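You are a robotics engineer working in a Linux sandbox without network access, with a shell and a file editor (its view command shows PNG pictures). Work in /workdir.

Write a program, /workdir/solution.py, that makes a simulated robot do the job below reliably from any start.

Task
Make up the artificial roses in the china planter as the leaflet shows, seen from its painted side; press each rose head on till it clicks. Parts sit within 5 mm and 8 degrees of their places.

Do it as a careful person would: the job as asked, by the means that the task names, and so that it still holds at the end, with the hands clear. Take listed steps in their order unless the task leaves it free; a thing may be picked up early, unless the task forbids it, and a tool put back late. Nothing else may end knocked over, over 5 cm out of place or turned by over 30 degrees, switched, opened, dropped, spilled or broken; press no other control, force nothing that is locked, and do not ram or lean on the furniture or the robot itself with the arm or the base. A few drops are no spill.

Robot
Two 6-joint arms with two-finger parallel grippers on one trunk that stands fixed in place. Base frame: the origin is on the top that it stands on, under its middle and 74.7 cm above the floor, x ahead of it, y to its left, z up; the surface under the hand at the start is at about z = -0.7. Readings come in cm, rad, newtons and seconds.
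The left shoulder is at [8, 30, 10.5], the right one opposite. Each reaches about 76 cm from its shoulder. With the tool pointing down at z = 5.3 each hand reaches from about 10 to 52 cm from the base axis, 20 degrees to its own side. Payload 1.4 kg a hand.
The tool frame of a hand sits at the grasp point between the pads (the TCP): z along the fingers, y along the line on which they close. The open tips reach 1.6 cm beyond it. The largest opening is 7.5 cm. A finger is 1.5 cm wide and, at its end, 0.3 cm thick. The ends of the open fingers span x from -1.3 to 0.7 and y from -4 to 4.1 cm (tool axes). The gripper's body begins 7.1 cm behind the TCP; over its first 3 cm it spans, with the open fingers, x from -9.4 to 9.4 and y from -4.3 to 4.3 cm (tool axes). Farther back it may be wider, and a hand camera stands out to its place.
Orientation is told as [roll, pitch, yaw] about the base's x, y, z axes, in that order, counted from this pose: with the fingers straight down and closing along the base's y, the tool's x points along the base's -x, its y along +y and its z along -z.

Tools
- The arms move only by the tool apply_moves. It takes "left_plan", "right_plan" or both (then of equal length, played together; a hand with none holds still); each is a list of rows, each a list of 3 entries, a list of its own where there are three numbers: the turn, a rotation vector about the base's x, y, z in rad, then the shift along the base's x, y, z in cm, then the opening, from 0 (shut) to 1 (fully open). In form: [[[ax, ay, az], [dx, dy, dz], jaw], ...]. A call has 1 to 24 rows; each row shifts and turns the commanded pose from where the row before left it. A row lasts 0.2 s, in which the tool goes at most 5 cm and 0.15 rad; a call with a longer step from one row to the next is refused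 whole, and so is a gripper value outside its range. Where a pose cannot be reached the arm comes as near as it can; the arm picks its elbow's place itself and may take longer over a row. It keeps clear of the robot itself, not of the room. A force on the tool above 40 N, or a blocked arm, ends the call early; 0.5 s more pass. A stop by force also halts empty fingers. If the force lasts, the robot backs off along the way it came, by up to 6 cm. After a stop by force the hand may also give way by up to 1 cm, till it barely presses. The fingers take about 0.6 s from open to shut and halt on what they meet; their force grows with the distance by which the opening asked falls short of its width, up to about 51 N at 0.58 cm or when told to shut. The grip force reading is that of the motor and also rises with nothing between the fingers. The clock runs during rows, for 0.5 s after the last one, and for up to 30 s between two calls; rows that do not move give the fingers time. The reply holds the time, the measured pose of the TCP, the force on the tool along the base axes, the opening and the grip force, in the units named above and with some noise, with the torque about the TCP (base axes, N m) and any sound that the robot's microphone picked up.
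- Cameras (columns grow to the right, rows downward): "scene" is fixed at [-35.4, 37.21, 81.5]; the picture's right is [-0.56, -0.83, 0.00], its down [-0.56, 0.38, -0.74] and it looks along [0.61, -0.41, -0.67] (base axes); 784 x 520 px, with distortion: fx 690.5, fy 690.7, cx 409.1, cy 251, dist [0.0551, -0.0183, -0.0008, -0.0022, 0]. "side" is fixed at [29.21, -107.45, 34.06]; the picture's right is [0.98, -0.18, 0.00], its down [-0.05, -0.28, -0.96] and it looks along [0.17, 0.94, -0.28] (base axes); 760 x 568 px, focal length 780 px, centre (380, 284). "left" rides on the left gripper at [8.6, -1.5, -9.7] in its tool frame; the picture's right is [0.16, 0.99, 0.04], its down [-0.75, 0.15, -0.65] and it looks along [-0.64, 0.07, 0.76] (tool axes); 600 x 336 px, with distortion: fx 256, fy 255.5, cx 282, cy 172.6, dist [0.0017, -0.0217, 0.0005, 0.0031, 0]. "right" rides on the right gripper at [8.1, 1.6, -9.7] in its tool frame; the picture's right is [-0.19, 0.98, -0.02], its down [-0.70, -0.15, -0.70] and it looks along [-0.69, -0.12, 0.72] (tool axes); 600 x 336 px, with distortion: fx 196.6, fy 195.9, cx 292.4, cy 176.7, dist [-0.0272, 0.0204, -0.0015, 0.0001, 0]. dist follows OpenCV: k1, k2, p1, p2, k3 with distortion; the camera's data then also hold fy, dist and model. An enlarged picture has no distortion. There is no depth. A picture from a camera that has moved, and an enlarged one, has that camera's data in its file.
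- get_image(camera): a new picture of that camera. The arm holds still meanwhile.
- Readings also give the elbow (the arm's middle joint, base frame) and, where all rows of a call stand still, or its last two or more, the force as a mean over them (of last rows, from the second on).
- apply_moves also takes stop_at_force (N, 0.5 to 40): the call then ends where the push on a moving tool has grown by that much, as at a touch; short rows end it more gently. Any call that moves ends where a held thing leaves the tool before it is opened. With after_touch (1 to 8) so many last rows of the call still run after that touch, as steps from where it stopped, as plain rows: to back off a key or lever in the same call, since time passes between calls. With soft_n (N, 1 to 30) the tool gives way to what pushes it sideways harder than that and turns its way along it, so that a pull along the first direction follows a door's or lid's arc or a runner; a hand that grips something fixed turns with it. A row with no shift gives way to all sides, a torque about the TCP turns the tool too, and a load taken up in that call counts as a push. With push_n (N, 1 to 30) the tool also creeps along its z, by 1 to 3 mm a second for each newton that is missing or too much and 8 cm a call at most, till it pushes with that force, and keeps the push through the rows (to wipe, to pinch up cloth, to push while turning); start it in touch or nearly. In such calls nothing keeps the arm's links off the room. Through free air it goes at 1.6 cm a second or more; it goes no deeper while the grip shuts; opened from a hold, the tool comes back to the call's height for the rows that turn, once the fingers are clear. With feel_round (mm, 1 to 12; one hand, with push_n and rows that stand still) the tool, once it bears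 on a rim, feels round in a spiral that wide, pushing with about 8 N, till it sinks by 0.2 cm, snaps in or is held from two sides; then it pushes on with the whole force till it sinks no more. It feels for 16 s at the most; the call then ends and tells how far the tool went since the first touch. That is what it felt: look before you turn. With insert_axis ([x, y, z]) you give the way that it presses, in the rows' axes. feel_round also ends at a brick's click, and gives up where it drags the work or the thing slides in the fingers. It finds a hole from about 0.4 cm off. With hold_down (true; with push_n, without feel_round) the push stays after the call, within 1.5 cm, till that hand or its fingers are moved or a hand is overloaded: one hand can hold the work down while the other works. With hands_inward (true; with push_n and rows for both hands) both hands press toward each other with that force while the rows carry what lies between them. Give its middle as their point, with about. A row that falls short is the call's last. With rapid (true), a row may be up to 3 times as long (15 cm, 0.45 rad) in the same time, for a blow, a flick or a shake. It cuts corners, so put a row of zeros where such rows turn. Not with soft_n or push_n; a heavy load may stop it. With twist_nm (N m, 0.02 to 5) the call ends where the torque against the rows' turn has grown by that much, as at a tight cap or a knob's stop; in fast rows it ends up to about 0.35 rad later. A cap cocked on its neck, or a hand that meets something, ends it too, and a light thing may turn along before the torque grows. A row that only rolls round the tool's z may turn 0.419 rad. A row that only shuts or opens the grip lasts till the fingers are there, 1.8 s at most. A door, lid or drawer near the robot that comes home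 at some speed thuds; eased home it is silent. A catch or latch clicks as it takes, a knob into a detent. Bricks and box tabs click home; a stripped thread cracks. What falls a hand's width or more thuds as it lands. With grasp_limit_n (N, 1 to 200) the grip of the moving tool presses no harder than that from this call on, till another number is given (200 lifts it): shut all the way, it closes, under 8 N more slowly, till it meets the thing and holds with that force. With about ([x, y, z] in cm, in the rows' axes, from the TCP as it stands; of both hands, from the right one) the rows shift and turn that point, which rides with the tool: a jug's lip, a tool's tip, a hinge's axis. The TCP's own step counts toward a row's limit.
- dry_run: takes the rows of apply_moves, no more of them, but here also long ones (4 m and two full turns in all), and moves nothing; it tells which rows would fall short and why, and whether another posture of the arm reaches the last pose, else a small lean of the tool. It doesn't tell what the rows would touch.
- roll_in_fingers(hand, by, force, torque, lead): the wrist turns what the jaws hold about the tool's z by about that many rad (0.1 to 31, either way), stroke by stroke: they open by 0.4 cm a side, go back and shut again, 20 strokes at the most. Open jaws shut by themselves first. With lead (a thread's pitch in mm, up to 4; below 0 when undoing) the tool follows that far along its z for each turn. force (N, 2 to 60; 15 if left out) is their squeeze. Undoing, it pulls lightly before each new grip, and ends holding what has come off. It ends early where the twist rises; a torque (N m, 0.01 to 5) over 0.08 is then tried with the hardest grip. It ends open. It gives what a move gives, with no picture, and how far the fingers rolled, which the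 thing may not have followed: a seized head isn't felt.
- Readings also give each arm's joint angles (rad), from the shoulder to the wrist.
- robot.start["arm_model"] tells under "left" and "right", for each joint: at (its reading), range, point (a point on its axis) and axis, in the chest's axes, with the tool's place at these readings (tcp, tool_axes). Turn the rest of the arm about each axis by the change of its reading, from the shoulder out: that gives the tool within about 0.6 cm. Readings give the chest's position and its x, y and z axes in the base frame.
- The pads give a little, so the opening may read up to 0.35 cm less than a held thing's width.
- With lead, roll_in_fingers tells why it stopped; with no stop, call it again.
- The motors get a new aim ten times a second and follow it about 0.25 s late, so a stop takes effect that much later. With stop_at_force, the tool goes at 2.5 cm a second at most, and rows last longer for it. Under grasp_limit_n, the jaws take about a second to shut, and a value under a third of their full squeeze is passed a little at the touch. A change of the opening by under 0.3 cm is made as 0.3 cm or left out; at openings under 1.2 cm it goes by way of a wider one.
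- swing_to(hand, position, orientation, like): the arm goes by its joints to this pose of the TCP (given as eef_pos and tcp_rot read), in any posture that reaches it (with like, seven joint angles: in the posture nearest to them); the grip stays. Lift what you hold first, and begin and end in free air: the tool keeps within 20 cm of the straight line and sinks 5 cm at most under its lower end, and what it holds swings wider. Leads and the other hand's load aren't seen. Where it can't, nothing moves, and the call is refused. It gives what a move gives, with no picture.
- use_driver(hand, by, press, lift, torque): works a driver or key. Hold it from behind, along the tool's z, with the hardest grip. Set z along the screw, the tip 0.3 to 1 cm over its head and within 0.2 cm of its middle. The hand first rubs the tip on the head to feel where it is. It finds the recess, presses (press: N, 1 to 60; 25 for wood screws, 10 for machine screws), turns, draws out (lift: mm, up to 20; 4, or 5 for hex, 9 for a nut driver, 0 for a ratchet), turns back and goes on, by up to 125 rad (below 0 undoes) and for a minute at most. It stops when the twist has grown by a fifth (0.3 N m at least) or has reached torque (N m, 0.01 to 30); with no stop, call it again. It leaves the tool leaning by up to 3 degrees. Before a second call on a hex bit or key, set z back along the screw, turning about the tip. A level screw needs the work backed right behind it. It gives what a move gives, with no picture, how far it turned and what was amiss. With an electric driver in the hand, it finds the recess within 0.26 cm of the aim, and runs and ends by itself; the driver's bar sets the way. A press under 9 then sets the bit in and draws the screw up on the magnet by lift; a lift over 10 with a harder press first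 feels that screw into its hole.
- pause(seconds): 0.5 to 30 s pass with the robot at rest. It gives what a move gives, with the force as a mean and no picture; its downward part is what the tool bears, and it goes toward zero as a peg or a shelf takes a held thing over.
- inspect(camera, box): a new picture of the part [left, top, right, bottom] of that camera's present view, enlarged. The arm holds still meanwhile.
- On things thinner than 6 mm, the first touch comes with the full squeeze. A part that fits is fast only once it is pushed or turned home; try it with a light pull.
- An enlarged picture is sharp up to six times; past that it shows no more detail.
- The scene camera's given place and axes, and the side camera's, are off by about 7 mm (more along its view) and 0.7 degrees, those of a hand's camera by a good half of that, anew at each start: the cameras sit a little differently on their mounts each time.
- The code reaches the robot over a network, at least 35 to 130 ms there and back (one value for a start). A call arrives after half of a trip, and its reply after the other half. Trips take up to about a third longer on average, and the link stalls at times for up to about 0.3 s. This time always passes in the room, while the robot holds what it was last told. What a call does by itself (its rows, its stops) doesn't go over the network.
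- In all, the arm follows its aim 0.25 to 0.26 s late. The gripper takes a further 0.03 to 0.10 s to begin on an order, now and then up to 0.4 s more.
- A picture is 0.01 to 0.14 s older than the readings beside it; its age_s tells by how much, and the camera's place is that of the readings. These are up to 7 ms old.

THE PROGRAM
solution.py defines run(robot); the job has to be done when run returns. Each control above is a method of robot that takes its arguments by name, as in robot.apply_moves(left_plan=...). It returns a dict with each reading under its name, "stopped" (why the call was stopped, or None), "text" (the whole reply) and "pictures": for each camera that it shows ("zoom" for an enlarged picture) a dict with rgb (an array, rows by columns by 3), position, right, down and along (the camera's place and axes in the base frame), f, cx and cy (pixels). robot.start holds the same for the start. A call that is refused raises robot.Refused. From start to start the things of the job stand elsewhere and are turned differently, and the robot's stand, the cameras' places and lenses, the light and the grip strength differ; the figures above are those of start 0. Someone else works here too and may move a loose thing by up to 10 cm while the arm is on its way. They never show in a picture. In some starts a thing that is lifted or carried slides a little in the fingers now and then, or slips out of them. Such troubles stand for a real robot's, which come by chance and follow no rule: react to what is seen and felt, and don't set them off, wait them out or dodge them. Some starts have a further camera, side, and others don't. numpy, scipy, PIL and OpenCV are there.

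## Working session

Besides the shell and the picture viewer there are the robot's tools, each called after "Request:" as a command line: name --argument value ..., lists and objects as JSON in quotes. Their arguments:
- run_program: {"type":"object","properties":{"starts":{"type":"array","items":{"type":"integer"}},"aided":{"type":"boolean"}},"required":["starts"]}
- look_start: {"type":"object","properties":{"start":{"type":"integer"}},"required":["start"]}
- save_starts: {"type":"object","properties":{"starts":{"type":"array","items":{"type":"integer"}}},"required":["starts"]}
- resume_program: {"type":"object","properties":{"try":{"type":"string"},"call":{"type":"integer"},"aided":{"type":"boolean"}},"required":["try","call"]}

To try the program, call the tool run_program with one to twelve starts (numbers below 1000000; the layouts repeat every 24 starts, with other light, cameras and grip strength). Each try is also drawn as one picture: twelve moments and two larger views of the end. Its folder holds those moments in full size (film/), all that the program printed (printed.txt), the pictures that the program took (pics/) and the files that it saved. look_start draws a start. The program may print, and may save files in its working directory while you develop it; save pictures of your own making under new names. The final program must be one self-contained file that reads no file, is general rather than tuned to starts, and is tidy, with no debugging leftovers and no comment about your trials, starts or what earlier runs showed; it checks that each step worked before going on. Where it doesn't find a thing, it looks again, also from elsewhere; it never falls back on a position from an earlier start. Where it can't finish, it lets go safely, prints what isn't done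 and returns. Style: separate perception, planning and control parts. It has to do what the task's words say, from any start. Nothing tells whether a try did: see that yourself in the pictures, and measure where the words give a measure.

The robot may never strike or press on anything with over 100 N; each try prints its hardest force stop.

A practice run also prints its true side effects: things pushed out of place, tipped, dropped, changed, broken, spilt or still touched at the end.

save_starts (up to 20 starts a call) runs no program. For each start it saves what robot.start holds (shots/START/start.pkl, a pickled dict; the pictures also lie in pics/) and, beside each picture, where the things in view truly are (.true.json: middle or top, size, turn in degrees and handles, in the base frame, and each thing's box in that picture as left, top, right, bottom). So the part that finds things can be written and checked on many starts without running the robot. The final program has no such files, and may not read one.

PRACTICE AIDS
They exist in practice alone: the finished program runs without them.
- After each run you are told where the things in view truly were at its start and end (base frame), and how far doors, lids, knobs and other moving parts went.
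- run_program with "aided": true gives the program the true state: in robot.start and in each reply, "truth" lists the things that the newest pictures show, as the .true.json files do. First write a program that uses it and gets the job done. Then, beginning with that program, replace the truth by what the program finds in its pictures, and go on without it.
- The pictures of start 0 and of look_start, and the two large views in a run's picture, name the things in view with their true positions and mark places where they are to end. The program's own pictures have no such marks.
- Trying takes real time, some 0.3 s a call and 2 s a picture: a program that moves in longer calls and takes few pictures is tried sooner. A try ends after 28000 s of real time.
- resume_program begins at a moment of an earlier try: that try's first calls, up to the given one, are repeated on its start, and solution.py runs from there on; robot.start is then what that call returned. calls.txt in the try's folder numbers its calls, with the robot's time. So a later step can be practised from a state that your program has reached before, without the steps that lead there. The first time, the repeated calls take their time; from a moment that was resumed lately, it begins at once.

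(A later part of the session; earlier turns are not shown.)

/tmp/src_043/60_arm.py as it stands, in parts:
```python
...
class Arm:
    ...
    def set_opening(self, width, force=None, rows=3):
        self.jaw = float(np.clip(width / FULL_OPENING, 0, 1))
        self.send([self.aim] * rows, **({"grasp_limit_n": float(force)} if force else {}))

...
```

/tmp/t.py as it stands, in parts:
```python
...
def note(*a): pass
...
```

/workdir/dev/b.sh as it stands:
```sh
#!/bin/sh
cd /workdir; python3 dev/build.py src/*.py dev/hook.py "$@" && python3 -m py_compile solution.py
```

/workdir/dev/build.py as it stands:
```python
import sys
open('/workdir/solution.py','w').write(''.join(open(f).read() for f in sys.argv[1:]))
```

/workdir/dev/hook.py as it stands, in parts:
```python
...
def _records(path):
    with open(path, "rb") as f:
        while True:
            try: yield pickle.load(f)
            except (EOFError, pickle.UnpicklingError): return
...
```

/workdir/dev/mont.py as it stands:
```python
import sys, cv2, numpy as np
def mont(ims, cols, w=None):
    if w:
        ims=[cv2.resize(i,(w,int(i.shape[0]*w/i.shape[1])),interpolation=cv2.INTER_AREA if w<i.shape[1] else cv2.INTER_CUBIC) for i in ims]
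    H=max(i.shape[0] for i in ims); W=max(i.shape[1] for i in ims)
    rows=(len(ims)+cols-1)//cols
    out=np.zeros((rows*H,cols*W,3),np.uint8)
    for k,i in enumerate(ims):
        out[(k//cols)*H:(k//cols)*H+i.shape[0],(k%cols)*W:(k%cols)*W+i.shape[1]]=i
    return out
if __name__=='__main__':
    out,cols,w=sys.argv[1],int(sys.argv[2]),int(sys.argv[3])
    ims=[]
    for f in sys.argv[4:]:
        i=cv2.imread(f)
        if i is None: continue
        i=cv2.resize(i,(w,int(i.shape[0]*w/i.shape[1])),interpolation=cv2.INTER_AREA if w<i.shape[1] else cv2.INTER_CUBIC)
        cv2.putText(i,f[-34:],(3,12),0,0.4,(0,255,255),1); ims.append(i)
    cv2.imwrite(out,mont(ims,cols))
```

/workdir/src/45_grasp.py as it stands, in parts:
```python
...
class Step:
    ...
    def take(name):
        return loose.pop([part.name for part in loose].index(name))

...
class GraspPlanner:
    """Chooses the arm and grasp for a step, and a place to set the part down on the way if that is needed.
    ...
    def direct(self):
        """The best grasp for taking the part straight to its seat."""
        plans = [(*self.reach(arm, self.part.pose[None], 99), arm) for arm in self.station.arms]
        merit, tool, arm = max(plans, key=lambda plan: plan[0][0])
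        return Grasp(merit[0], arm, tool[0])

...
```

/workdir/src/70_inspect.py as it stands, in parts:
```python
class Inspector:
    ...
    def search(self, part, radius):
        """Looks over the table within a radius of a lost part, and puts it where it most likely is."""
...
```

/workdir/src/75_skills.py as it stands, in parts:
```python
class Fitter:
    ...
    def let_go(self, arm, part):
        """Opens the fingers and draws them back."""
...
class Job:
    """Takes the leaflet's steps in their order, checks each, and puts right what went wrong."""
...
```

View /tmp/m.png

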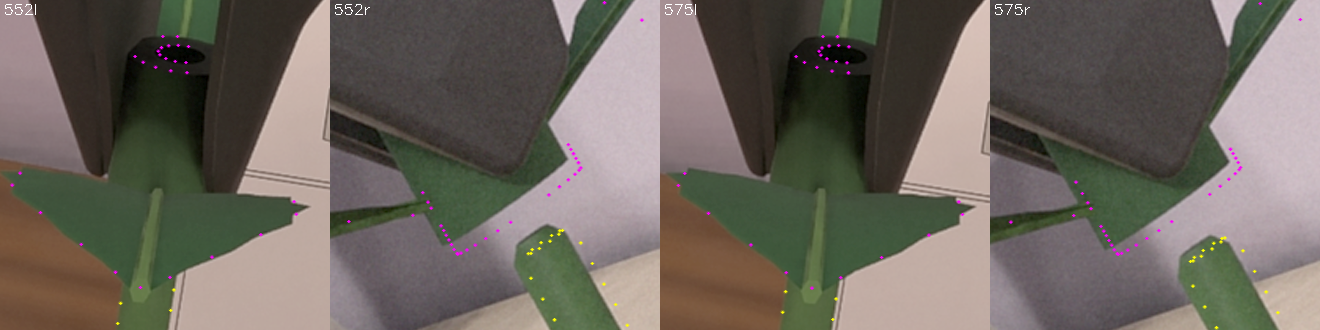

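```bash
cd /workdir && sed -n 17,22p src/12_body.py; cat > /tmp/g.py <<'E'
exec(open('dev/L.py').read())
import re
rows=[]
for f in sorted(glob.glob('runs/04[23]*')+glob.glob('runs/033*')):
    kind=None
    for l in open(f+'/notes.txt'):
        if '] take ' in l: kind=l.split('take ')[1].split(' -')[0].split()[-1]
        if ' grip ' in l:
            w=float(re.search(r'\] ([0-9.]+) \[',l[20:])[1])
            if kind=='block': s=w/5.1
            if kind=='leaf': rows.append([round(w/s,2),[],f[14:],0])
        if 'MISS' in l and kind=='leaf': rows[-1][1].append(float(l.split('MISS')[1].split()[0]))
        if 'enter' in l and kind=='leaf': rows[-1][3]=1
rows=sorted(r for r in rows if r[3])
print([(r[0],len(r[1])) for r in rows])
print([r[:3] for r in rows if len(r[1])>1])
E
python3 /tmp/g.py
```

```text
                          FINGER_SIDES + [[0, 0, 1, -1.6], [0, 0, -1, 7.0], [0, 1, 0.46, 0.3]]])
MAST = ((5.0, 6.0), (3.9, 9.5), (2.5, 99.0))                                # radius, top
STAND_BALLS = np.vstack([np.linspace([0, 0, 10, 2.5], [0, 0, 70, 2.5], 16), [[0, 0, 3, 6.5]],
                         grid([6], [-30, 30], [3, 8], [5]), grid([6], [-37, -23, 23, 37], [0], [4.5])])


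[(0.79, 0), (0.79, 1), (0.8, 0), (0.8, 0), (0.8, 0), (0.81, 0), (0.81, 1), (0.82, 0), (0.82, 0), (0.82, 0), (0.82, 1), (0.82, 3), (0.82, 2), (0.83, 0), (0.83, 3), (0.83, 1), (0.83, 4), (0.83, 4), (0.84, 0), (0.84, 0), (0.84, 0), (0.84, 1), (0.84, 1), (0.84, 1), (0.84, 3), (0.84, 2), (0.84, 2), (0.84, 1), (0.84, 3), (0.84, 4), (0.85, 7), (0.85, 7), (0.86, 0), (0.86, 0), (0.86, 1), (0.86, 1), (0.86, 1), (0.86, 2), (0.86, 1), (0.86, 1), (0.87, 0), (0.87, 0), (0.87, 4), (0.88, 0), (0.91, 1), (0.91, 1), (0.95, 1), (0.97, 0), (0.97, 0), (0.99, 0), (1.01, 0), (1.02, 0), (1.02, 1), (1.03, 0), (1.03, 0), (1.04, 0), (1.04, 0), (1.04, 0), (1.04, 0), (1.04, 0), (1.04, 0), (1.04, 0), (1.05, 0), (1.05, 0), (1.05, 0), (1.05, 0), (1.05, 0), (1.05, 0), (1.05, 1), (1.05, 1), (1.06, 0), (1.06, 0), (1.06, 0), (1.06, 0), (1.06, 0), (1.06, 0), (1.06, 1), (1.07, 0), (1.07, 0), (1.07, 0), (1.07, 1), (1.08, 0), (1.08, 0), (1.08, 0), (1.08, 0), (1.08, 0), (1.08, 1), (1.09, 0), (1.09, 0), (1.09, 0), (1.09, 0), (1.1, 0), (1.1, 0), (1.1, 0), (1.12, 0), (1.12, 0), (1.14, 0), (1.15, 2), (1.15, 1)]
[[0.82, [0.07, 0.03, 0.04], '148'], [0.82, [0.17, 0.16], '170'], [0.83, [-0.08, 0.11, 0.02], '178'], [0.83, [0.18, 0.17, 0.12, 0.09], '152'], [0.83, [0.23, 0.19, 0.29, 0.03], '138'], [0.84, [0.03, 0.06, 0.04], '149'], [0.84, [0.12, 0.04], '127'], [0.84, [0.13, 0.17], '149'], [0.84, [0.16, 0.07, 0.14], '163'], [0.84, [0.22, 0.34, 0.26, 0.34], '175'], [0.85, [-0.02, 0.19, 0.17, 0.21, 0.18, 0.0, 0.03], '184'], [0.85, [0.17, 0.15, 0.21, 0.22, 0.21, 0.17, 0.22], '184'], [0.86, [0.11, 0.16], '177'], [0.87, [-0.03, 0.01, 0.19, 0.16], '145'], [1.15, [0.03, -0.05], '143']]
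```

```bash
cd /workdir && cat > /tmp/g2.py <<'E'
exec(open('dev/L.py').read())
import re
for f in sorted(glob.glob('runs/04[23]*')):
    kind=None; out=[]; R={c:r for c,n,k,r in _records(f+'/calls.pkl')}
    for l in open(f+'/notes.txt'):
        if '] take ' in l: kind=l.split('take ')[1].split(' -')[0].split()[-1]; hand='left' if 'left' in l else 'right'; tilt=l.split('tilt ')[1].split()[0]
        if ' grip ' in l:
            w=float(re.search(r'\] ([0-9.]+) \[',l[20:])[1]); c=int(l.split(']')[0].split('|')[2])
            if kind=='block': s=w/5.1
            if kind=='leaf': out.append(f"{hand[0]} t{tilt} w{w/s:.2f} F{R[c][hand+'_finger_force']}")
        if 'MISS' in l and kind=='leaf': out[-1]+='x'
    print(f[14:],' | '.join(out))
E
python3 /tmp/g2.py
```

```text
145 r t0.6 w0.87 F21.4xxxx | r t0.5 w1.09 F4.1 | l t0.4 w1.03 F3.5 | r t0.5 w0.81 F34.1x
148 l t0.5 w1.05 F4.0 | l t0.1 w0.82 F31.5 | r t0.5 w0.82 F34.4xxx | l t0.7 w0.86 F33.6x
149 r t0.7 w0.84 F26.4xx | r t0.6 w0.79 F36.8 | r t0.5 w0.84 F29.6xxx | r t0.5 w1.04 F6.7
152 l t0.5 w0.83 F37.5 | l t0.5 w0.83 F41.4xxxx | l t0.89 w1.03 F4.6 | l t0.5 w0.79 F46.5x
156 r t0.7 w1.08 F4.1 | l t0.6 w0.82 F39.0 | l t0.4 w1.06 F2.4 | r t0.7 w0.91 F9.4x
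157 l t0.6 w1.03 F4.2 | l t0.2 w1.14 F2.4 | r t0.6 w1.01 F5.7 | l t0.69 w0.99 F4.7 | l t0.6 w1.08 F3.2x
158 l t0.4 w1.03 F5.9 | r t0.5 w0.80 F38.5 | l t0.5 w0.80 F36.8 | l t0.4 w0.99 F4.8
163 l t0.6 w0.84 F30.0xxx | r t0.7 w0.84 F30.9x | l t0.5 w0.84 F30.0
164 r t0.5 w1.04 F3.6 | r t0.5 w1.04 F5.4 | r t0.4 w1.08 F3.4
165 l t0.6 w1.09 F4.1 | r t0.6 w1.09 F4.4 | l t0.5 w0.88 F29.5 | r t0.5 w0.84 F33.3 | r t2.84 w1.09 F6.4 | l t0.1 w1.61 F5.4 | l t1.06 w1.09 F4.7 | r t0.5 w0.88 F24.8
166 r t0.6 w1.07 F4.2 | r t0.5 w1.04 F3.7 | l t0.4 w1.04 F3.8 | r t0.5 w1.12 F3.9
168 r t0.6 w1.04 F3.4 | l t0.3 w1.04 F3.0 | r t0.6 w0.80 F35.9 | r t0.5 w0.86 F22.9
170 r t0.5 w1.06 F5.5 | r t0.6 w0.82 F35.2xx | l t0.5 w0.84 F29.0
171 r t0.5 w1.07 F3.9 | r t0.6 w1.05 F3.9 | r t0.5 w0.86 F18.4x
174 l t0.5 w0.84 F24.7x | l t0.1 w1.06 F2.7 | l t0.6 w0.84 F31.8x | l t0.5 w1.06 F1.9
175 l t0.5 w0.84 F26.6xxxx | l t0.7 w1.05 F6.4x | l t0.5 w0.82 F28.4x
177 l t0.7 w0.86 F24.5xx | l t0.6 w1.10 F3.7 | l t0.6 w1.06 F4.1
178 r t0.6 w0.80 F37.6 | l t0.6 w0.83 F24.9xxx | l t0.7 w1.06 F4.0
179 l t0.6 w0.86 F22.5x | r t0.6 w0.86 F21.7 | l t0.3 w0.86 F20.3 | r t0.5 w1.07 F4.1
183 
184 l t0.6 w1.08 F3.7 | l t0.6 w0.85 F27.2xxxxxxx | l t0.6 w0.85 F27.2xxxxxxx | l t0.1 w1.06 F5.2 | l t0.5 w1.05 F3.4
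185 r t0.6 w1.04 F4.6 | l t0.6 w1.09 F4.0 | r t0.6 w1.02 F6.3 | r t0.7 w1.06 F3.1 | l t0.4 w1.02 F8.1 | r t0.6 w1.12 F2.8
186 r t0.7 w1.14 F3.1 | l t0.5 w1.07 F3.9x | l t0.2 w1.04 F3.2 | r t0.6 w0.97 F8.9
```

```bash
cd /workdir && cat > /tmp/g3.py <<'E'
exec(open('dev/L.py').read())
for f in ('043_start184','042_start152','043_start174'):
    R=list(_records(f'runs/{f}/calls.pkl'))
    for i,(c,n,k,r) in enumerate(R):
        if k.get('grasp_limit_n')==4:
            h='left' if 'left_plan' in k else 'right'
            prev=[x[3] for x in R[:i] if 'clock' in x[3]][-1]
            print(f[9:],c,round(r['clock']-prev['clock'],1),prev[h+'_gripper_width'],[(x[3][h+'_gripper_width'],x[3][h+'_finger_force']) for x in R[i:i+22] if 'clock' in x[3]][::3])
import collections
v=collections.defaultdict(list)
for f in sorted(glob.glob('runs/04[23]*')):
    for c,n,k,r in _records(f+'/calls.pkl'):
        if 'grasp_limit_n' in k:
            h='left' if 'left_plan' in k else 'right'
            if len(k[h+'_plan'])==5 and not np.any(k[h+'_plan'][0][1]): v[k['grasp_limit_n'],r[h+'_gripper_width']>2].append(int(r[h+'_finger_force']))
for k in v: print(k,np.percentile(v[k],[0,10,30,50,70,90,100]))
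E
python3 /tmp/g3.py
```

```text
184 467 2.6 2.63 [(1.1, 3.7), (1.1, 4.5), (1.1, 4.5), (1.1, 4.0), (1.1, 3.6), (1.1, 4.2)]
184 540 2.7 2.6 [(0.87, 27.2), (0.87, 27.4), (0.87, 27.3), (0.87, 27.6), (0.87, 27.0), (0.87, 26.9)]
184 656 2.7 2.6 [(0.87, 27.2), (0.86, 26.4), (0.86, 26.4), (0.86, 25.9), (0.86, 25.9), (0.86, 26.0)]
184 777 2.6 2.59 [(1.08, 5.2), (1.08, 6.2), (1.08, 6.1), (1.08, 6.0), (2.18, 0.0), (0.0, 42.7), (2.6, 0.0)]
184 801 2.6 2.6 [(1.07, 3.4), (1.07, 4.0), (1.07, 4.0), (1.07, 4.6), (1.07, 3.8), (1.07, 3.5)]
152 465 2.6 2.48 [(0.78, 37.5), (0.78, 37.3), (0.78, 37.9), (0.78, 37.7), (0.78, 37.0), (0.78, 37.6)]
152 510 3.1 2.51 [(0.78, 41.4), (0.78, 41.2), (0.78, 41.4), (0.78, 41.0), (0.78, 41.6), (0.78, 41.2)]
152 622 2.6 2.45 [(0.96, 4.6), (0.96, 5.1), (0.96, 5.2), (0.96, 4.5), (2.05, 0.0), (0.0, 20.2), (2.51, 0.1)]
152 648 3.1 2.51 [(0.74, 46.5), (0.74, 46.5), (0.74, 46.1), (0.74, 46.4), (0.74, 46.1), (0.74, 46.3)]
174 447 2.6 2.61 [(0.9, 24.7), (0.9, 25.1), (0.9, 24.6), (0.9, 24.7), (0.9, 24.6), (0.9, 25.1)]
174 495 2.6 2.69 [(1.13, 2.7), (1.13, 3.6), (1.13, 3.1), (1.13, 3.5), (2.15, 0.0), (0.0, 46.4), (2.69, 0.1)]
174 518 3.2 2.69 [(0.9, 31.8), (0.9, 32.3), (0.9, 31.7), (0.9, 31.9), (0.9, 31.7), (0.9, 31.5)]
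174 569 2.6 2.69 [(1.13, 1.9), (1.13, 1.8), (1.13, 2.5), (1.13, 2.5), (1.13, 2.5), (1.13, 2.6)]
(40.0, True) [32.  32.  33.  35.  36.  38.8 41. ]
(20.0, False) [16. 17. 19. 21. 22. 24. 47.]
(4.0, False) [ 1.   3.   4.   5.  25.2 35.  46. ]
(20.0, True) [ 3.  14.7 15.  16.  16.  17.  20. ]
```

```bash
cd /workdir && grep "take leaf" runs/043_start174/notes.txt | head -1 | cut -c1-60; cat > exp/lg.py <<'E'
RESUME = ("043_start174", CALL, 7)
def _assemble(job):
    step = job.steps[6]; part = step.part; F = job.fitter
    g = GraspPlanner(job.station, step).direct(); F.take(part, g); arm = g.arm
    last = {}
    plain = job.station.link.call
    def call(name, **k):
        r = plain(name, **k); last.update(r); return r
    job.station.link.call = call
    rd = lambda: (arm.width, last[arm.hand + "_finger_force"])
    for width, lim in [(0, 4)] * 8 + [(0.7, 4)] * 5 + [(0.95, 4)] * 4 + [(0.95, 30)] * 3 + [(0, 7)] * 5 + [(0, 2)] * 4:
        arm.set_opening(2.6); arm.set_opening(width * part.scale, lim, 5); out = [rd()]
        if out[0][1] > 10:
            for l in (lim, lim - 1, lim):
                arm.set_opening(width * part.scale, l, 2); out.append(rd())
        note("TEST", width, lim, out)
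    del job.station.link.call
    F.let_go(arm, part); Job.review = lambda j: None
Job.assemble = _assemble
E
C=$(grep "take leaf" runs/043_start174/notes.txt | head -1 | sed 's/.*|\([0-9]*\)\] take.*/\1/'); sed -i "s/CALL/$C/" exp/lg.py; dev/b.sh exp/lg.py
```

```text
[651|53|437] take leaf -1.34 left tilt 0.5 [0.42 0.09 2.12] 
```

```bash
cd /workdir && ls && ls runs | tail -5 && cat exp/lg.py && wc -l src/*.py && cat dev/b.sh
```

```text
__pycache__
dev
exp
pics
runs
shots
solution.py
src
src_bak1
src_bak2
src_old
start0
044_start183
045_start183
046_start185
047_start185
048_start170
RESUME = ("043_start174", 437, 7)
def _assemble(job):
    step = job.steps[6]; part = step.part; F = job.fitter
    g = GraspPlanner(job.station, step).direct(); F.take(part, g); arm = g.arm
    last = {}
    plain = job.station.link.call
    def call(name, **k):
        r = plain(name, **k); last.update(r); return r
    job.station.link.call = call
    rd = lambda: (arm.width, last[arm.hand + "_finger_force"])
    for width, lim in [(0, 4)] * 8 + [(0.7, 4)] * 5 + [(0.95, 4)] * 4 + [(0.95, 30)] * 3 + [(0, 7)] * 5 + [(0, 2)] * 4:
        arm.set_opening(2.6); arm.set_opening(width * part.scale, lim, 5); out = [rd()]
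        if out[0][1] > 10:
            for l in (lim, lim - 1, lim):
                arm.set_opening(width * part.scale, l, 2); out.append(rd())
        note("TEST", width, lim, out)
    del job.station.link.call
    F.let_go(arm, part); Job.review = lambda j: None
Job.assemble = _assemble
    27 src/00_head.py
   189 src/10_geom.py
    63 src/12_body.py
   175 src/15_kit.py
    76 src/20_view.py
   203 src/25_leaflet.py
    81 src/30_colour.py
   271 src/32_fit.py
   161 src/34_survey.py
   215 src/40_space.py
   411 src/45_grasp.py
   247 src/60_arm.py
   219 src/65_station.py
   246 src/70_inspect.py
   411 src/75_skills.py
  2995 total
#!/bin/sh
cd /workdir; python3 dev/build.py src/*.py dev/hook.py "$@" && python3 -m py_compile solution.py
```

```bash
cd /workdir && cat src/75_skills.py
```

```text
class Fitter:
    """The hand work: takes parts, sets them down, and puts them into their places."""

    GAP = 0.45          # height over its base at which a part is lined up

    def __init__(self, station, inspector):
        self.station, self.inspector = station, inspector

    def take(self, part, grasp, look=True):
        """Closes a hand on a part, as a rule after a last look at it."""
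        if not np.isfinite(grasp.merit):
            raise Trouble(f"no hand can get at the {part.name}")
        station, arm, handling = self.station, grasp.arm, HANDLING[part.kind]
        note("take", part.name, grasp.merit, arm.hand, "tilt", np.arccos(-grasp.tool[2, 2]), grasp.tool[:3, 3], part.foot, None if grasp.spot is None else grasp.spot[:3, 3])
        if not station.other(arm).held:
            station.park(station.other(arm))
        station.move(arm, arm.chain.solve(backed(part.pose @ grasp.tool, handling.hover))[0])
        arm.set_opening(opening_for(part))
        if look:
            self.inspector.confirm(arm, part)
        tool = part.pose @ grasp.tool
        for share in (0.7, 0.3):
            arm.glide(backed(tool, share * handling.hover))
            arm.settle(backed(tool, share * handling.hover)[:3, 3], across=0.2, height=0.4, tries=2)
        arm.settle(tool[:3, 3], across=0.1)
        miss = arm.pose[:3, 3] - tool[:3, 3]
        if length(miss) > 0.5:
            raise Trouble(f"the hand did not get to the {part.name}")
        arm.set_opening(0.0, handling.force, 5)
        note("  grip", miss, arm.width, arm.force)
        if not arm.grips(part):
            raise Trouble(f"the fingers missed the {part.name}")
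        closing = arm.pose[:3, 1]
        part.pose = shifted(tool @ inverse(grasp.tool), closing * (closing @ (arm.pose - tool)[:3, 3]))
        arm.hold(part)

    def lift(self, arm, height):
        """Raises a held part as far as the arm reaches. It is wiggled if it jams, and let go if that does not help."""
        part = arm.held
        for target in shifted(arm.pose, np.linspace(0, height, 2 + int(abs(height) / 2.5))[1:, None] * UP):
            if height > 0 and arm.chain.solve(target)[1] > -0.04:
                arm.glide(target)
                for radius in (1.2, 1.8):
                    if (target - arm.pose)[2, 3] > 1.3:
                        note("  wiggle", (arm.pose - target)[:3, 3], arm.force)
                        arm.wiggle(radius)
                if (target - arm.pose)[2, 3] > 1.3:
                    arm.reset_aim()
                    self.let_go(arm, part)
                    raise Trouble(f"the {part.name} did not come up")

    def let_go(self, arm, part):
        """Opens the fingers and draws them back."""
        least = arm.width + 0.8 if arm.held else arm.jaw * FULL_OPENING
        arm.release()
        arm.set_opening(max(min(opening_for(part, RELEASE), arm.width + 2.4), least), rows=4)
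        start = arm.pose
        for share in (0.4, 0.8):
            target = backed(start, share * HANDLING[part.kind].hover)
            if arm.chain.solve(target)[1] > -0.03:
                arm.glide(target)

    def carry(self, arm, routes, base=None):
        """Takes the held part to the start of the easiest of some routes. Gives that route's number."""
        station, part, tools = self.station, arm.held, routes @ inverse(arm.grip)
        space = station.space(arm, opening_for(part, RELEASE), [base], alone=True)
        q = arm.chain.solve(tools)[0]
        merit = place_comfort(space, part, routes, inverse(arm.grip)) - travel(q[:, 0], arm.joints) / 300
        best = int(merit.argmax())
        note("  carry", merit[best], q[best, -1])
        if not np.isfinite(merit[best]):
            raise Trouble(f"the {part.name} cannot be placed as it is held")
        station.park(station.other(arm))
        station.move(arm, q[best, 0])
        arm.reserved = [q[best, -1], arm.chain.solve(backed(tools[best, -1], HANDLING[part.kind].hover))[0]]
        return best

    def set_down(self, arm, spot):
        """Leaves the held part on the table, in that pose or one that looks the same."""
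        part = arm.held
        spots = (spot @ HANDLING[part.kind].spins)[:, None]
        spot = spots[self.carry(arm, shifted(spots, np.outer([4.0, 0.0], UP))), 0]
        arm.glide(shifted(spot, 1.5 * UP) @ inverse(arm.grip))
        for height in (0.9, 0.45, 0.1, -0.15):
            arm.settle(spot[:3, 3] + height * UP, arm.grip[:3, 3], 0.3, 0.1, 2)
            if part.foot[2] > spot[2, 3] + height + 0.25:
                break
        self.let_go(arm, part)
        if part.kind == "block":
            part.pose = toppled(part)

    def hand_over(self, grasp):
        """Holds a part out, and takes it with the other hand."""
        giver, part = grasp.arm, grasp.arm.held
        self.station.move(giver, giver.chain.solve(grasp.spot @ grasp.tool)[0])
        if self.inspector.examine(part):
            giver.hold(part)
        self.take(part, grasp.taker)
        self.let_go(giver, part)

    def lower_block(self, arm, step):
        for _ in range(3):
            choice, before = self.carry(arm, step.routes(), step.base), step.base.foot - step.part.foot
            self.inspector.watch(arm, step)
            if length(step.base.foot - step.part.foot - before) < 2:
                break
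        block, route = step.part, step.routes()[choice]
        corners = block.scale * block.shape.corners
        corner = apply(arm.grip, corners[apply(route[1], corners)[:, 2].argmin()])
        dip, *rest = route[1:] @ inverse(arm.grip)
        arm.glide(shifted(dip, 1.8 * UP))
        for height in (1.4, 0.0):
            arm.settle(apply(dip, corner) + height * UP, corner, 0.15, 0.2, 4)
        note("  dip", apply(arm.pose, corner) - apply(dip, corner), arm.force)
        if (apply(arm.pose, corner) - apply(dip, corner))[2] > 0.45:
            raise Trouble("the block's corner met the planter's rim")
        for tool in rest:
            arm.glide(tool)
            arm.settle(apply(tool, corner), corner, 0.5, 0.3, 1)
            note("  block", (arm.pose - tool)[:3, 3], arm.force)
        for _ in range(5):
            if arm.force[2] > 6 or step.sunk > step.depth - 0.5:
                break
            arm.slide(-0.6 * UP, 0.3)
            note("  down", step.depth - step.sunk, arm.force)
        if step.sunk < step.depth - 1.6:
            raise Trouble("the block stuck in the planter")

    def line_up(self, arm, step):
        """Holds the part just over its base, in line with it."""
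        for _ in range(4):
            goal = step.lined_up(-self.GAP)
            askew = length(rot_log((inverse(goal) @ step.part.pose)[:3, :3]))
            if askew > 0.3:
                raise Trouble(f"the {step.part.name} has turned in the fingers")
            if askew > 0.05 or length(goal[:3, 3] - step.part.foot) > 1:
                arm.glide(shifted(goal, 0.6 * UP) @ inverse(arm.grip))
            arm.settle(goal[:3, 3], arm.grip[:3, 3], 0.07)
            if not self.inspector.measure(arm, step):
                raise Trouble(f"the {step.part.name} was lost from sight")
            if step.offset < 0.15 and step.sunk < -0.1:
                return
        if step.offset > 0.6:
            raise Trouble(f"the {step.part.name} could not be brought over the {step.base.name}")

    def enter(self, arm, step):
        """Tries the part's foot lightly on its base till it goes in, lining it up anew each time."""
        for _ in range(7):
            self.line_up(arm, step)
            foot, axis = arm.grip[:3, 3], step.base.axis
            arm.settle(step.mouth + 0.27 * axis, foot, 0.04, 0.12, 4)
            for depth in (0.3, 0.6):
                note("  enter", (step.part.foot - step.mouth + step.sunk * axis)[:2], step.sunk)
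                arm.nudge(step.mouth - depth * axis - step.part.foot, foot)
                if step.sunk < depth - 0.24:
                    break
            else:
                return
            note("  MISS", step.sunk, step.offset, arm.force)
            arm.nudge((step.sunk + self.GAP) * axis, foot)
        raise Trouble(f"the {step.part.name} did not find the {step.base.name}")

    def sink(self, arm, step):
        """Lowers a stem or a leaf along its base's axis, in steps that each have to be reached."""
        for depth in np.linspace(step.sunk, step.depth - 0.12, 2 + int(abs(step.depth - step.sunk)))[1:]:
            inside = min(depth / 2, step.part.shape.bulk[0])
            arm.settle(step.mouth - (depth - inside) * step.base.axis, apply(arm.grip, UP * inside), 0.12, 0.2, 3)
            note("  sink", depth, step.sunk, step.offset, arm.force)
            if step.sunk < depth - 0.3:
                break
        if step.sunk < 2.0:
            raise Trouble(f"the {step.part.name} stuck on the {step.base.name}")
        if self.inspector.measure(arm, step) and step.offset > 0.6:
            raise Trouble(f"the {step.part.name} went past the {step.base.name}")

    def straighten(self, arm, step):
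        """Stands a stem plumb in its hole, by the part that is on it.

        A rose that has clicked tilts with it, and is taken a little past plumb to bring the stem's foot back too.
        """
        stem, plumb, pivot, sunk = step.base, self.station.plumb, step.pivot, step.sunk
        stem.pose = turned(stem.pose, rot_between(stem.axis, plumb), pivot if self.station.leans(stem) else stem.top)
        target = step.mouth - sunk * plumb
        if step.clicked:
            back = target - step.part.foot
            target = target + 0.35 * back / max(1.0, length(back) / 0.5)
            arm.set_opening(0.0, LIGHT_GRIP, 2)
            arm.glide(turned(arm.pose, rot_between(unit(step.part.foot - pivot), unit(target - pivot)), pivot))
            note("  back", back)
        arm.settle(target, arm.grip[:3, 3], 0.08, 0.15, 3)
        note("  straight", step.part.foot - target, step.sunk, arm.force)

    def press(self, arm, step):
        """Presses a rose on, a little harder each time, till it clicks."""
        push, link = arm.presser(arm.grip[:3, 3]), self.station.link
        for force in np.arange(4.0, HARDEST_PRESS + 1, 3.5):
            if "snap" in link.sounds or "click" in link.sounds or step.sunk > step.depth + 0.8:
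                break
            push(force, grasp_limit_n=float(np.clip(1.5 * force, HANDLING["rose"].force, 45)))
            note("  press", force, step.sunk, step.offset, arm.force, link.sounds)
        step.clicked = "snap" in link.sounds or "click" in link.sounds
        for share in (0.4, 0.0):
            push(share * force)
        if not step.clicked:
            raise Trouble(f"the {step.part.name} did not click")

    def set_right(self, step, angle):
        """Turns a stem with its leaf by an angle and stands it plumb, by the rose that is fast on it."""
        step.part.pose = step.seat
        grasp = GraspPlanner(self.station, step).turning(angle)
        self.take(step.part, grasp, look=False)
        arm, start, pivot = grasp.arm, grasp.arm.pose, step.part.foot
        for share in np.linspace(0, 1, 1 + math.ceil((abs(angle) - 0.05) / 0.25))[1:]:
            arm.glide(turned(start, rot_z(share * angle), pivot))
        self.straighten(arm, step)
        self.let_go(arm, step.part)

    def place(self, arm, step):
        """Puts the held part into its place, and lets go of it."""
        kind, self.station.link.sounds = step.part.kind, ""
        if kind == "block":
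            self.lower_block(arm, step)
        elif step.engaged:
            arm.glide(step.lined_up(step.sunk - 0.1) @ inverse(arm.grip))
        else:
            self.carry(arm, step.routes(), step.base)
            self.inspector.watch(arm, step)
            self.enter(arm, step)
        if kind == "rose":
            self.straighten(arm, step)
            self.press(arm, step)
        elif kind != "block":
            self.sink(arm, step)
        if step.base.kind == "stem":
            self.straighten(arm, step)
        self.let_go(arm, step.part)


class Job:
    """Takes the leaflet's steps in their order, checks each, and puts right what went wrong."""

    ATTEMPTS, REVIEWS = 12, 6
    TRIES_PER_GRASP = {"block": 1, "stem": 4, "leaf": 2, "rose": 2}

    def __init__(self, robot):
        self.station, self.steps = Station(robot), []
        self.inspector = self.fitter = self.busy_with = None

    @property
    def holder(self):
        return next((arm for arm in self.station.arms if arm.held), None)

    def step_of(self, part):
        return next(step for step in self.steps if step.part is part)

    def prepare(self):
        station = self.station
        station.rise()
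        leaflet = LeafletReader(station)
        leaflet.calibrate(7)
        self.inspector = Inspector(station, leaflet)
        self.fitter = Fitter(station, self.inspector)
        leaflet.calibrate(4)
        self.inspector.take_stock()
        self.steps = plan_steps(station.parts, leaflet.colours())

    def assemble(self):
        for step in self.steps:
            if not step.done:
                self.take_step(step)

    def review(self):
        """Looks at the leafy stems once more, since pressing a rose on may turn or tilt them, and sets them right."""
        for rounds_left in range(self.REVIEWS, -1, -1):
            askew = [step for step in self.steps if step.part.kind == "leaf" and self.inspector.is_askew(step)]
            if not askew:
                return
            if not rounds_left:
                raise Trouble(f"a {askew[0].base.name} stays a little askew")
            for leaf in askew:
                rose = next(step for step in self.steps if step.base is leaf.base and step.clicked)
                try:
                    self.fitter.set_right(rose, -leaf.twist)
                except Trouble as raised:
                    note("TROUBLE", raised)
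                    self.clear_hands(rose.part)

    def take_step(self, step):
        """Tries a step till its part is seen to sit in its place."""
        trouble, failures, self.busy_with = None, 0, step.part
        for _ in range(self.ATTEMPTS):
            try:
                if trouble:
                    self.recover(step, failures)
                trouble = None
                if self.holder or not step.seated:
                    self.attempt(step)
                if step.seated:
                    step.done = True
                    return
            except Trouble as raised:
                note("TROUBLE", raised)
                trouble, failures = raised, failures + 1
            finally:
                for arm in self.station.arms:
                    arm.reserved = []
        raise trouble or Trouble(f"the {step.part.name} would not stay in its place")

    def attempt(self, step):
        """Puts the step's part in its place, or at least where it is better to be had."""
        arm = self.holder or self.fetch(step)
        if arm:
            self.fitter.place(arm, step)
            self.inspector.check(step)

    def fetch(self, step):
        """Takes the step's part and gives the arm that holds it, or None if a part had to be moved first."""
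        station, part = self.station, step.part
        later = self.steps[self.steps.index(step):]
        for k, other in enumerate(later):
            if k and other.part.kind in ("leaf", "rose") and part.kind != "block":
                planner = GraspPlanner(station, other, [each.preview() for each in later[:k]])
                grasp = planner.detour() if planner.shut_in() else Grasp()
                if grasp.merit > CRAMPED:
                    return self.relay(other.part, grasp)
        grasp = GraspPlanner(station, step).choose()
        for twin in [other.part for other in later[1:] if other.part.name == part.name and not step.engaged]:
            part.pose, twin.pose = twin.pose, part.pose
            other = GraspPlanner(station, step).direct()
            if other.merit > grasp.merit:
                grasp = other
            else:
                part.pose, twin.pose = twin.pose, part.pose
        if grasp.spot is not None:
            return self.relay(part, grasp)
        self.busy_with = part
        self.fitter.take(part, grasp)
        if part.kind == "block":
            station.bare_spots += list(part.at(grid(HOLES[1:4], [0], [0])))
        if part.kind == "block" or not step.engaged:
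            self.fitter.lift(grasp.arm, HANDLING[part.kind].lift + step.sunk * step.engaged)
        return grasp.arm

    def relay(self, part, grasp):
        """Moves a part to a better spot on the table, or into the other hand. Gives the arm that can go on with it."""
        self.busy_with = part
        self.fitter.take(part, grasp)
        self.fitter.lift(grasp.arm, HANDLING[part.kind].lift)
        if grasp.taker is None:
            self.fitter.set_down(grasp.arm, grasp.spot)
        else:
            self.fitter.hand_over(grasp)
            if grasp.taker.merit > -4:
                return grasp.taker.arm
            self.put_away(grasp.taker.arm)
        self.inspector.locate(part)
        return None

    def clear_hands(self, part):
        """Draws back a hand that is empty in a tight spot, or that holds a rose which has clicked."""
        for arm in self.station.arms:
            arm.reset_aim()
            wedged = not arm.held and self.station.space(arm).clearance(arm.joints)[0] < 0.5
            if wedged or (arm.held and self.step_of(part).clicked):
                self.fitter.let_go(arm, part)

    def recover(self, step, failures):
        """Gets the hands clear after trouble, and looks where things are."""
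        self.clear_hands(self.busy_with)
        station, arm, part = self.station, self.holder, self.busy_with
        if arm:
            self.fitter.lift(arm, 3.5 + (step.sunk if step.offset < 3 else station.floor + 1.5 - part.foot[2]))
            if failures % self.TRIES_PER_GRASP[part.kind] == 0 or part is not step.part or part.axis[2] < 0.5:
                self.put_away(arm)
        if step.base.kind == "stem":
            step.base.pose = self.step_of(step.base).seat
        if not self.holder:
            self.inspector.retrace(self.step_of(part))
        if failures % 2 == 0 or part.kind == "block":
            self.inspector.track(step.planter, [each.part for each in self.steps if each.done])

    def put_away(self, arm):
        """Sets the held part down on a free spot."""
        planner = GraspPlanner(self.station, self.step_of(arm.held))
        self.fitter.set_down(arm, planner.parking(arm, inverse(arm.grip)))

    def finish(self):
        """Puts down what is held, takes the hands clear, and tells what is left undone."""
        for arm in sorted(self.station.arms, key=lambda arm: not arm.held) * 2:
            try:
                if arm.held:
                    self.put_away(arm)
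                self.station.park(arm)
            except Trouble as trouble:
                print(f"While clearing away: {trouble}")
        for step in self.steps:
            if not step.done:
                print(f"Not done: the {step.part.name} is not in its place")


def run(robot):
    job = Job(robot)
    try:
        job.prepare()
        job.assemble()
        job.review()
    except Trouble as trouble:
        print(f"The roses are not made up: {trouble}")
    job.finish()
```

Request:
resume_program --try "043_start174" --call 437 --aided true

```text
start 174: the program ran to its end; ended at 677 s after 9 calls; force stops 0; side effects: none; picture: runs/049_start174/film.png
truly, at the start (base frame, cm): china planter middle [39.4, 4.2, 2.1], turned -109.0 degrees; stem block middle [23.0, 4.7, 2.3], turned -130.0 degrees; short flower stem middle [47.2, 38.2, 5.9], turned -94.0 degrees; medium flower stem middle [46.2, 25.0, 7.7], turned -94.0 degrees; leaf pair middle [20.6, 29.6, 0.0], turned 81.0 degrees; long flower stem middle [47.2, 42.7, 9.4], turned -94.0 degrees; leaf pair middle [17.4, 39.9, 0.0], turned -99.0 degrees; medium flower stem middle [46.8, 33.8, 7.7], turned -94.0 degrees; leaf pair middle [32.9, 55.1, 0.0], turned 65.0 degrees; short flower stem middle [46.5, 29.4, 5.9], turned -94.0 degrees; blue rose head middle [48.0, -14.7, 0.9], turned 160.0 degrees; yellow rose head middle [47.8, -5.3, 0.9], turned -48.0 degrees; white rose head middle [21.9, -16.2, 0.9], turned -134.0 degrees; red rose head middle [30.7, -30.2, 1.9], turned 96.0 degrees; pink rose head middle [30.7, -36.9, 1.9], turned 130.0 degrees; rose planter leaflet middle [66.8, 3.3, 11.8], turned -89.0 degrees
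truly, at the end (base frame, cm): china planter middle [39.4, 4.2, 2.1], turned -109.0 degrees; stem block middle [39.4, 4.1, 3.3], turned -109.0 degrees; short flower stem middle [42.7, 14.1, 6.3], turned -123.0 degrees; medium flower stem middle [41.0, 9.1, 8.1], turned -124.0 degrees; leaf pair middle [20.6, 29.7, 0.0], turned 92.0 degrees; long flower stem middle [39.3, 4.2, 9.9], turned -152.0 degrees; leaf pair middle [17.4, 39.9, 0.0], turned -99.0 degrees; medium flower stem middle [37.6, -0.8, 8.1], turned -124.0 degrees; leaf pair middle [32.9, 55.1, 0.0], turned 65.0 degrees; short flower stem middle [35.9, -5.8, 6.3], turned -109.0 degrees; blue rose head middle [48.0, -14.7, 0.9], turned 160.0 degrees; yellow rose head middle [47.8, -5.3, 0.9], turned -48.0 degrees; white rose head middle [21.9, -16.2, 0.9], turned -134.0 degrees; red rose head middle [30.7, -30.2, 1.9], turned 96.0 degrees; pink rose head middle [30.7, -36.9, 1.9], turned 130.0 degrees
gave up the leaf slipped out of the fingers
Traceback (most recent call last):
  File "solution.py", line 3075, in run
    job.finish()
    ~~~~~~~~~~^^
  File "solution.py", line 3051, in wrapped
    b = io.BytesIO(); _P(b).dump(a)
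                      ~~~~~~~~~~^^^
AttributeError: Can't get local object '_assemble.<locals>.call'
```

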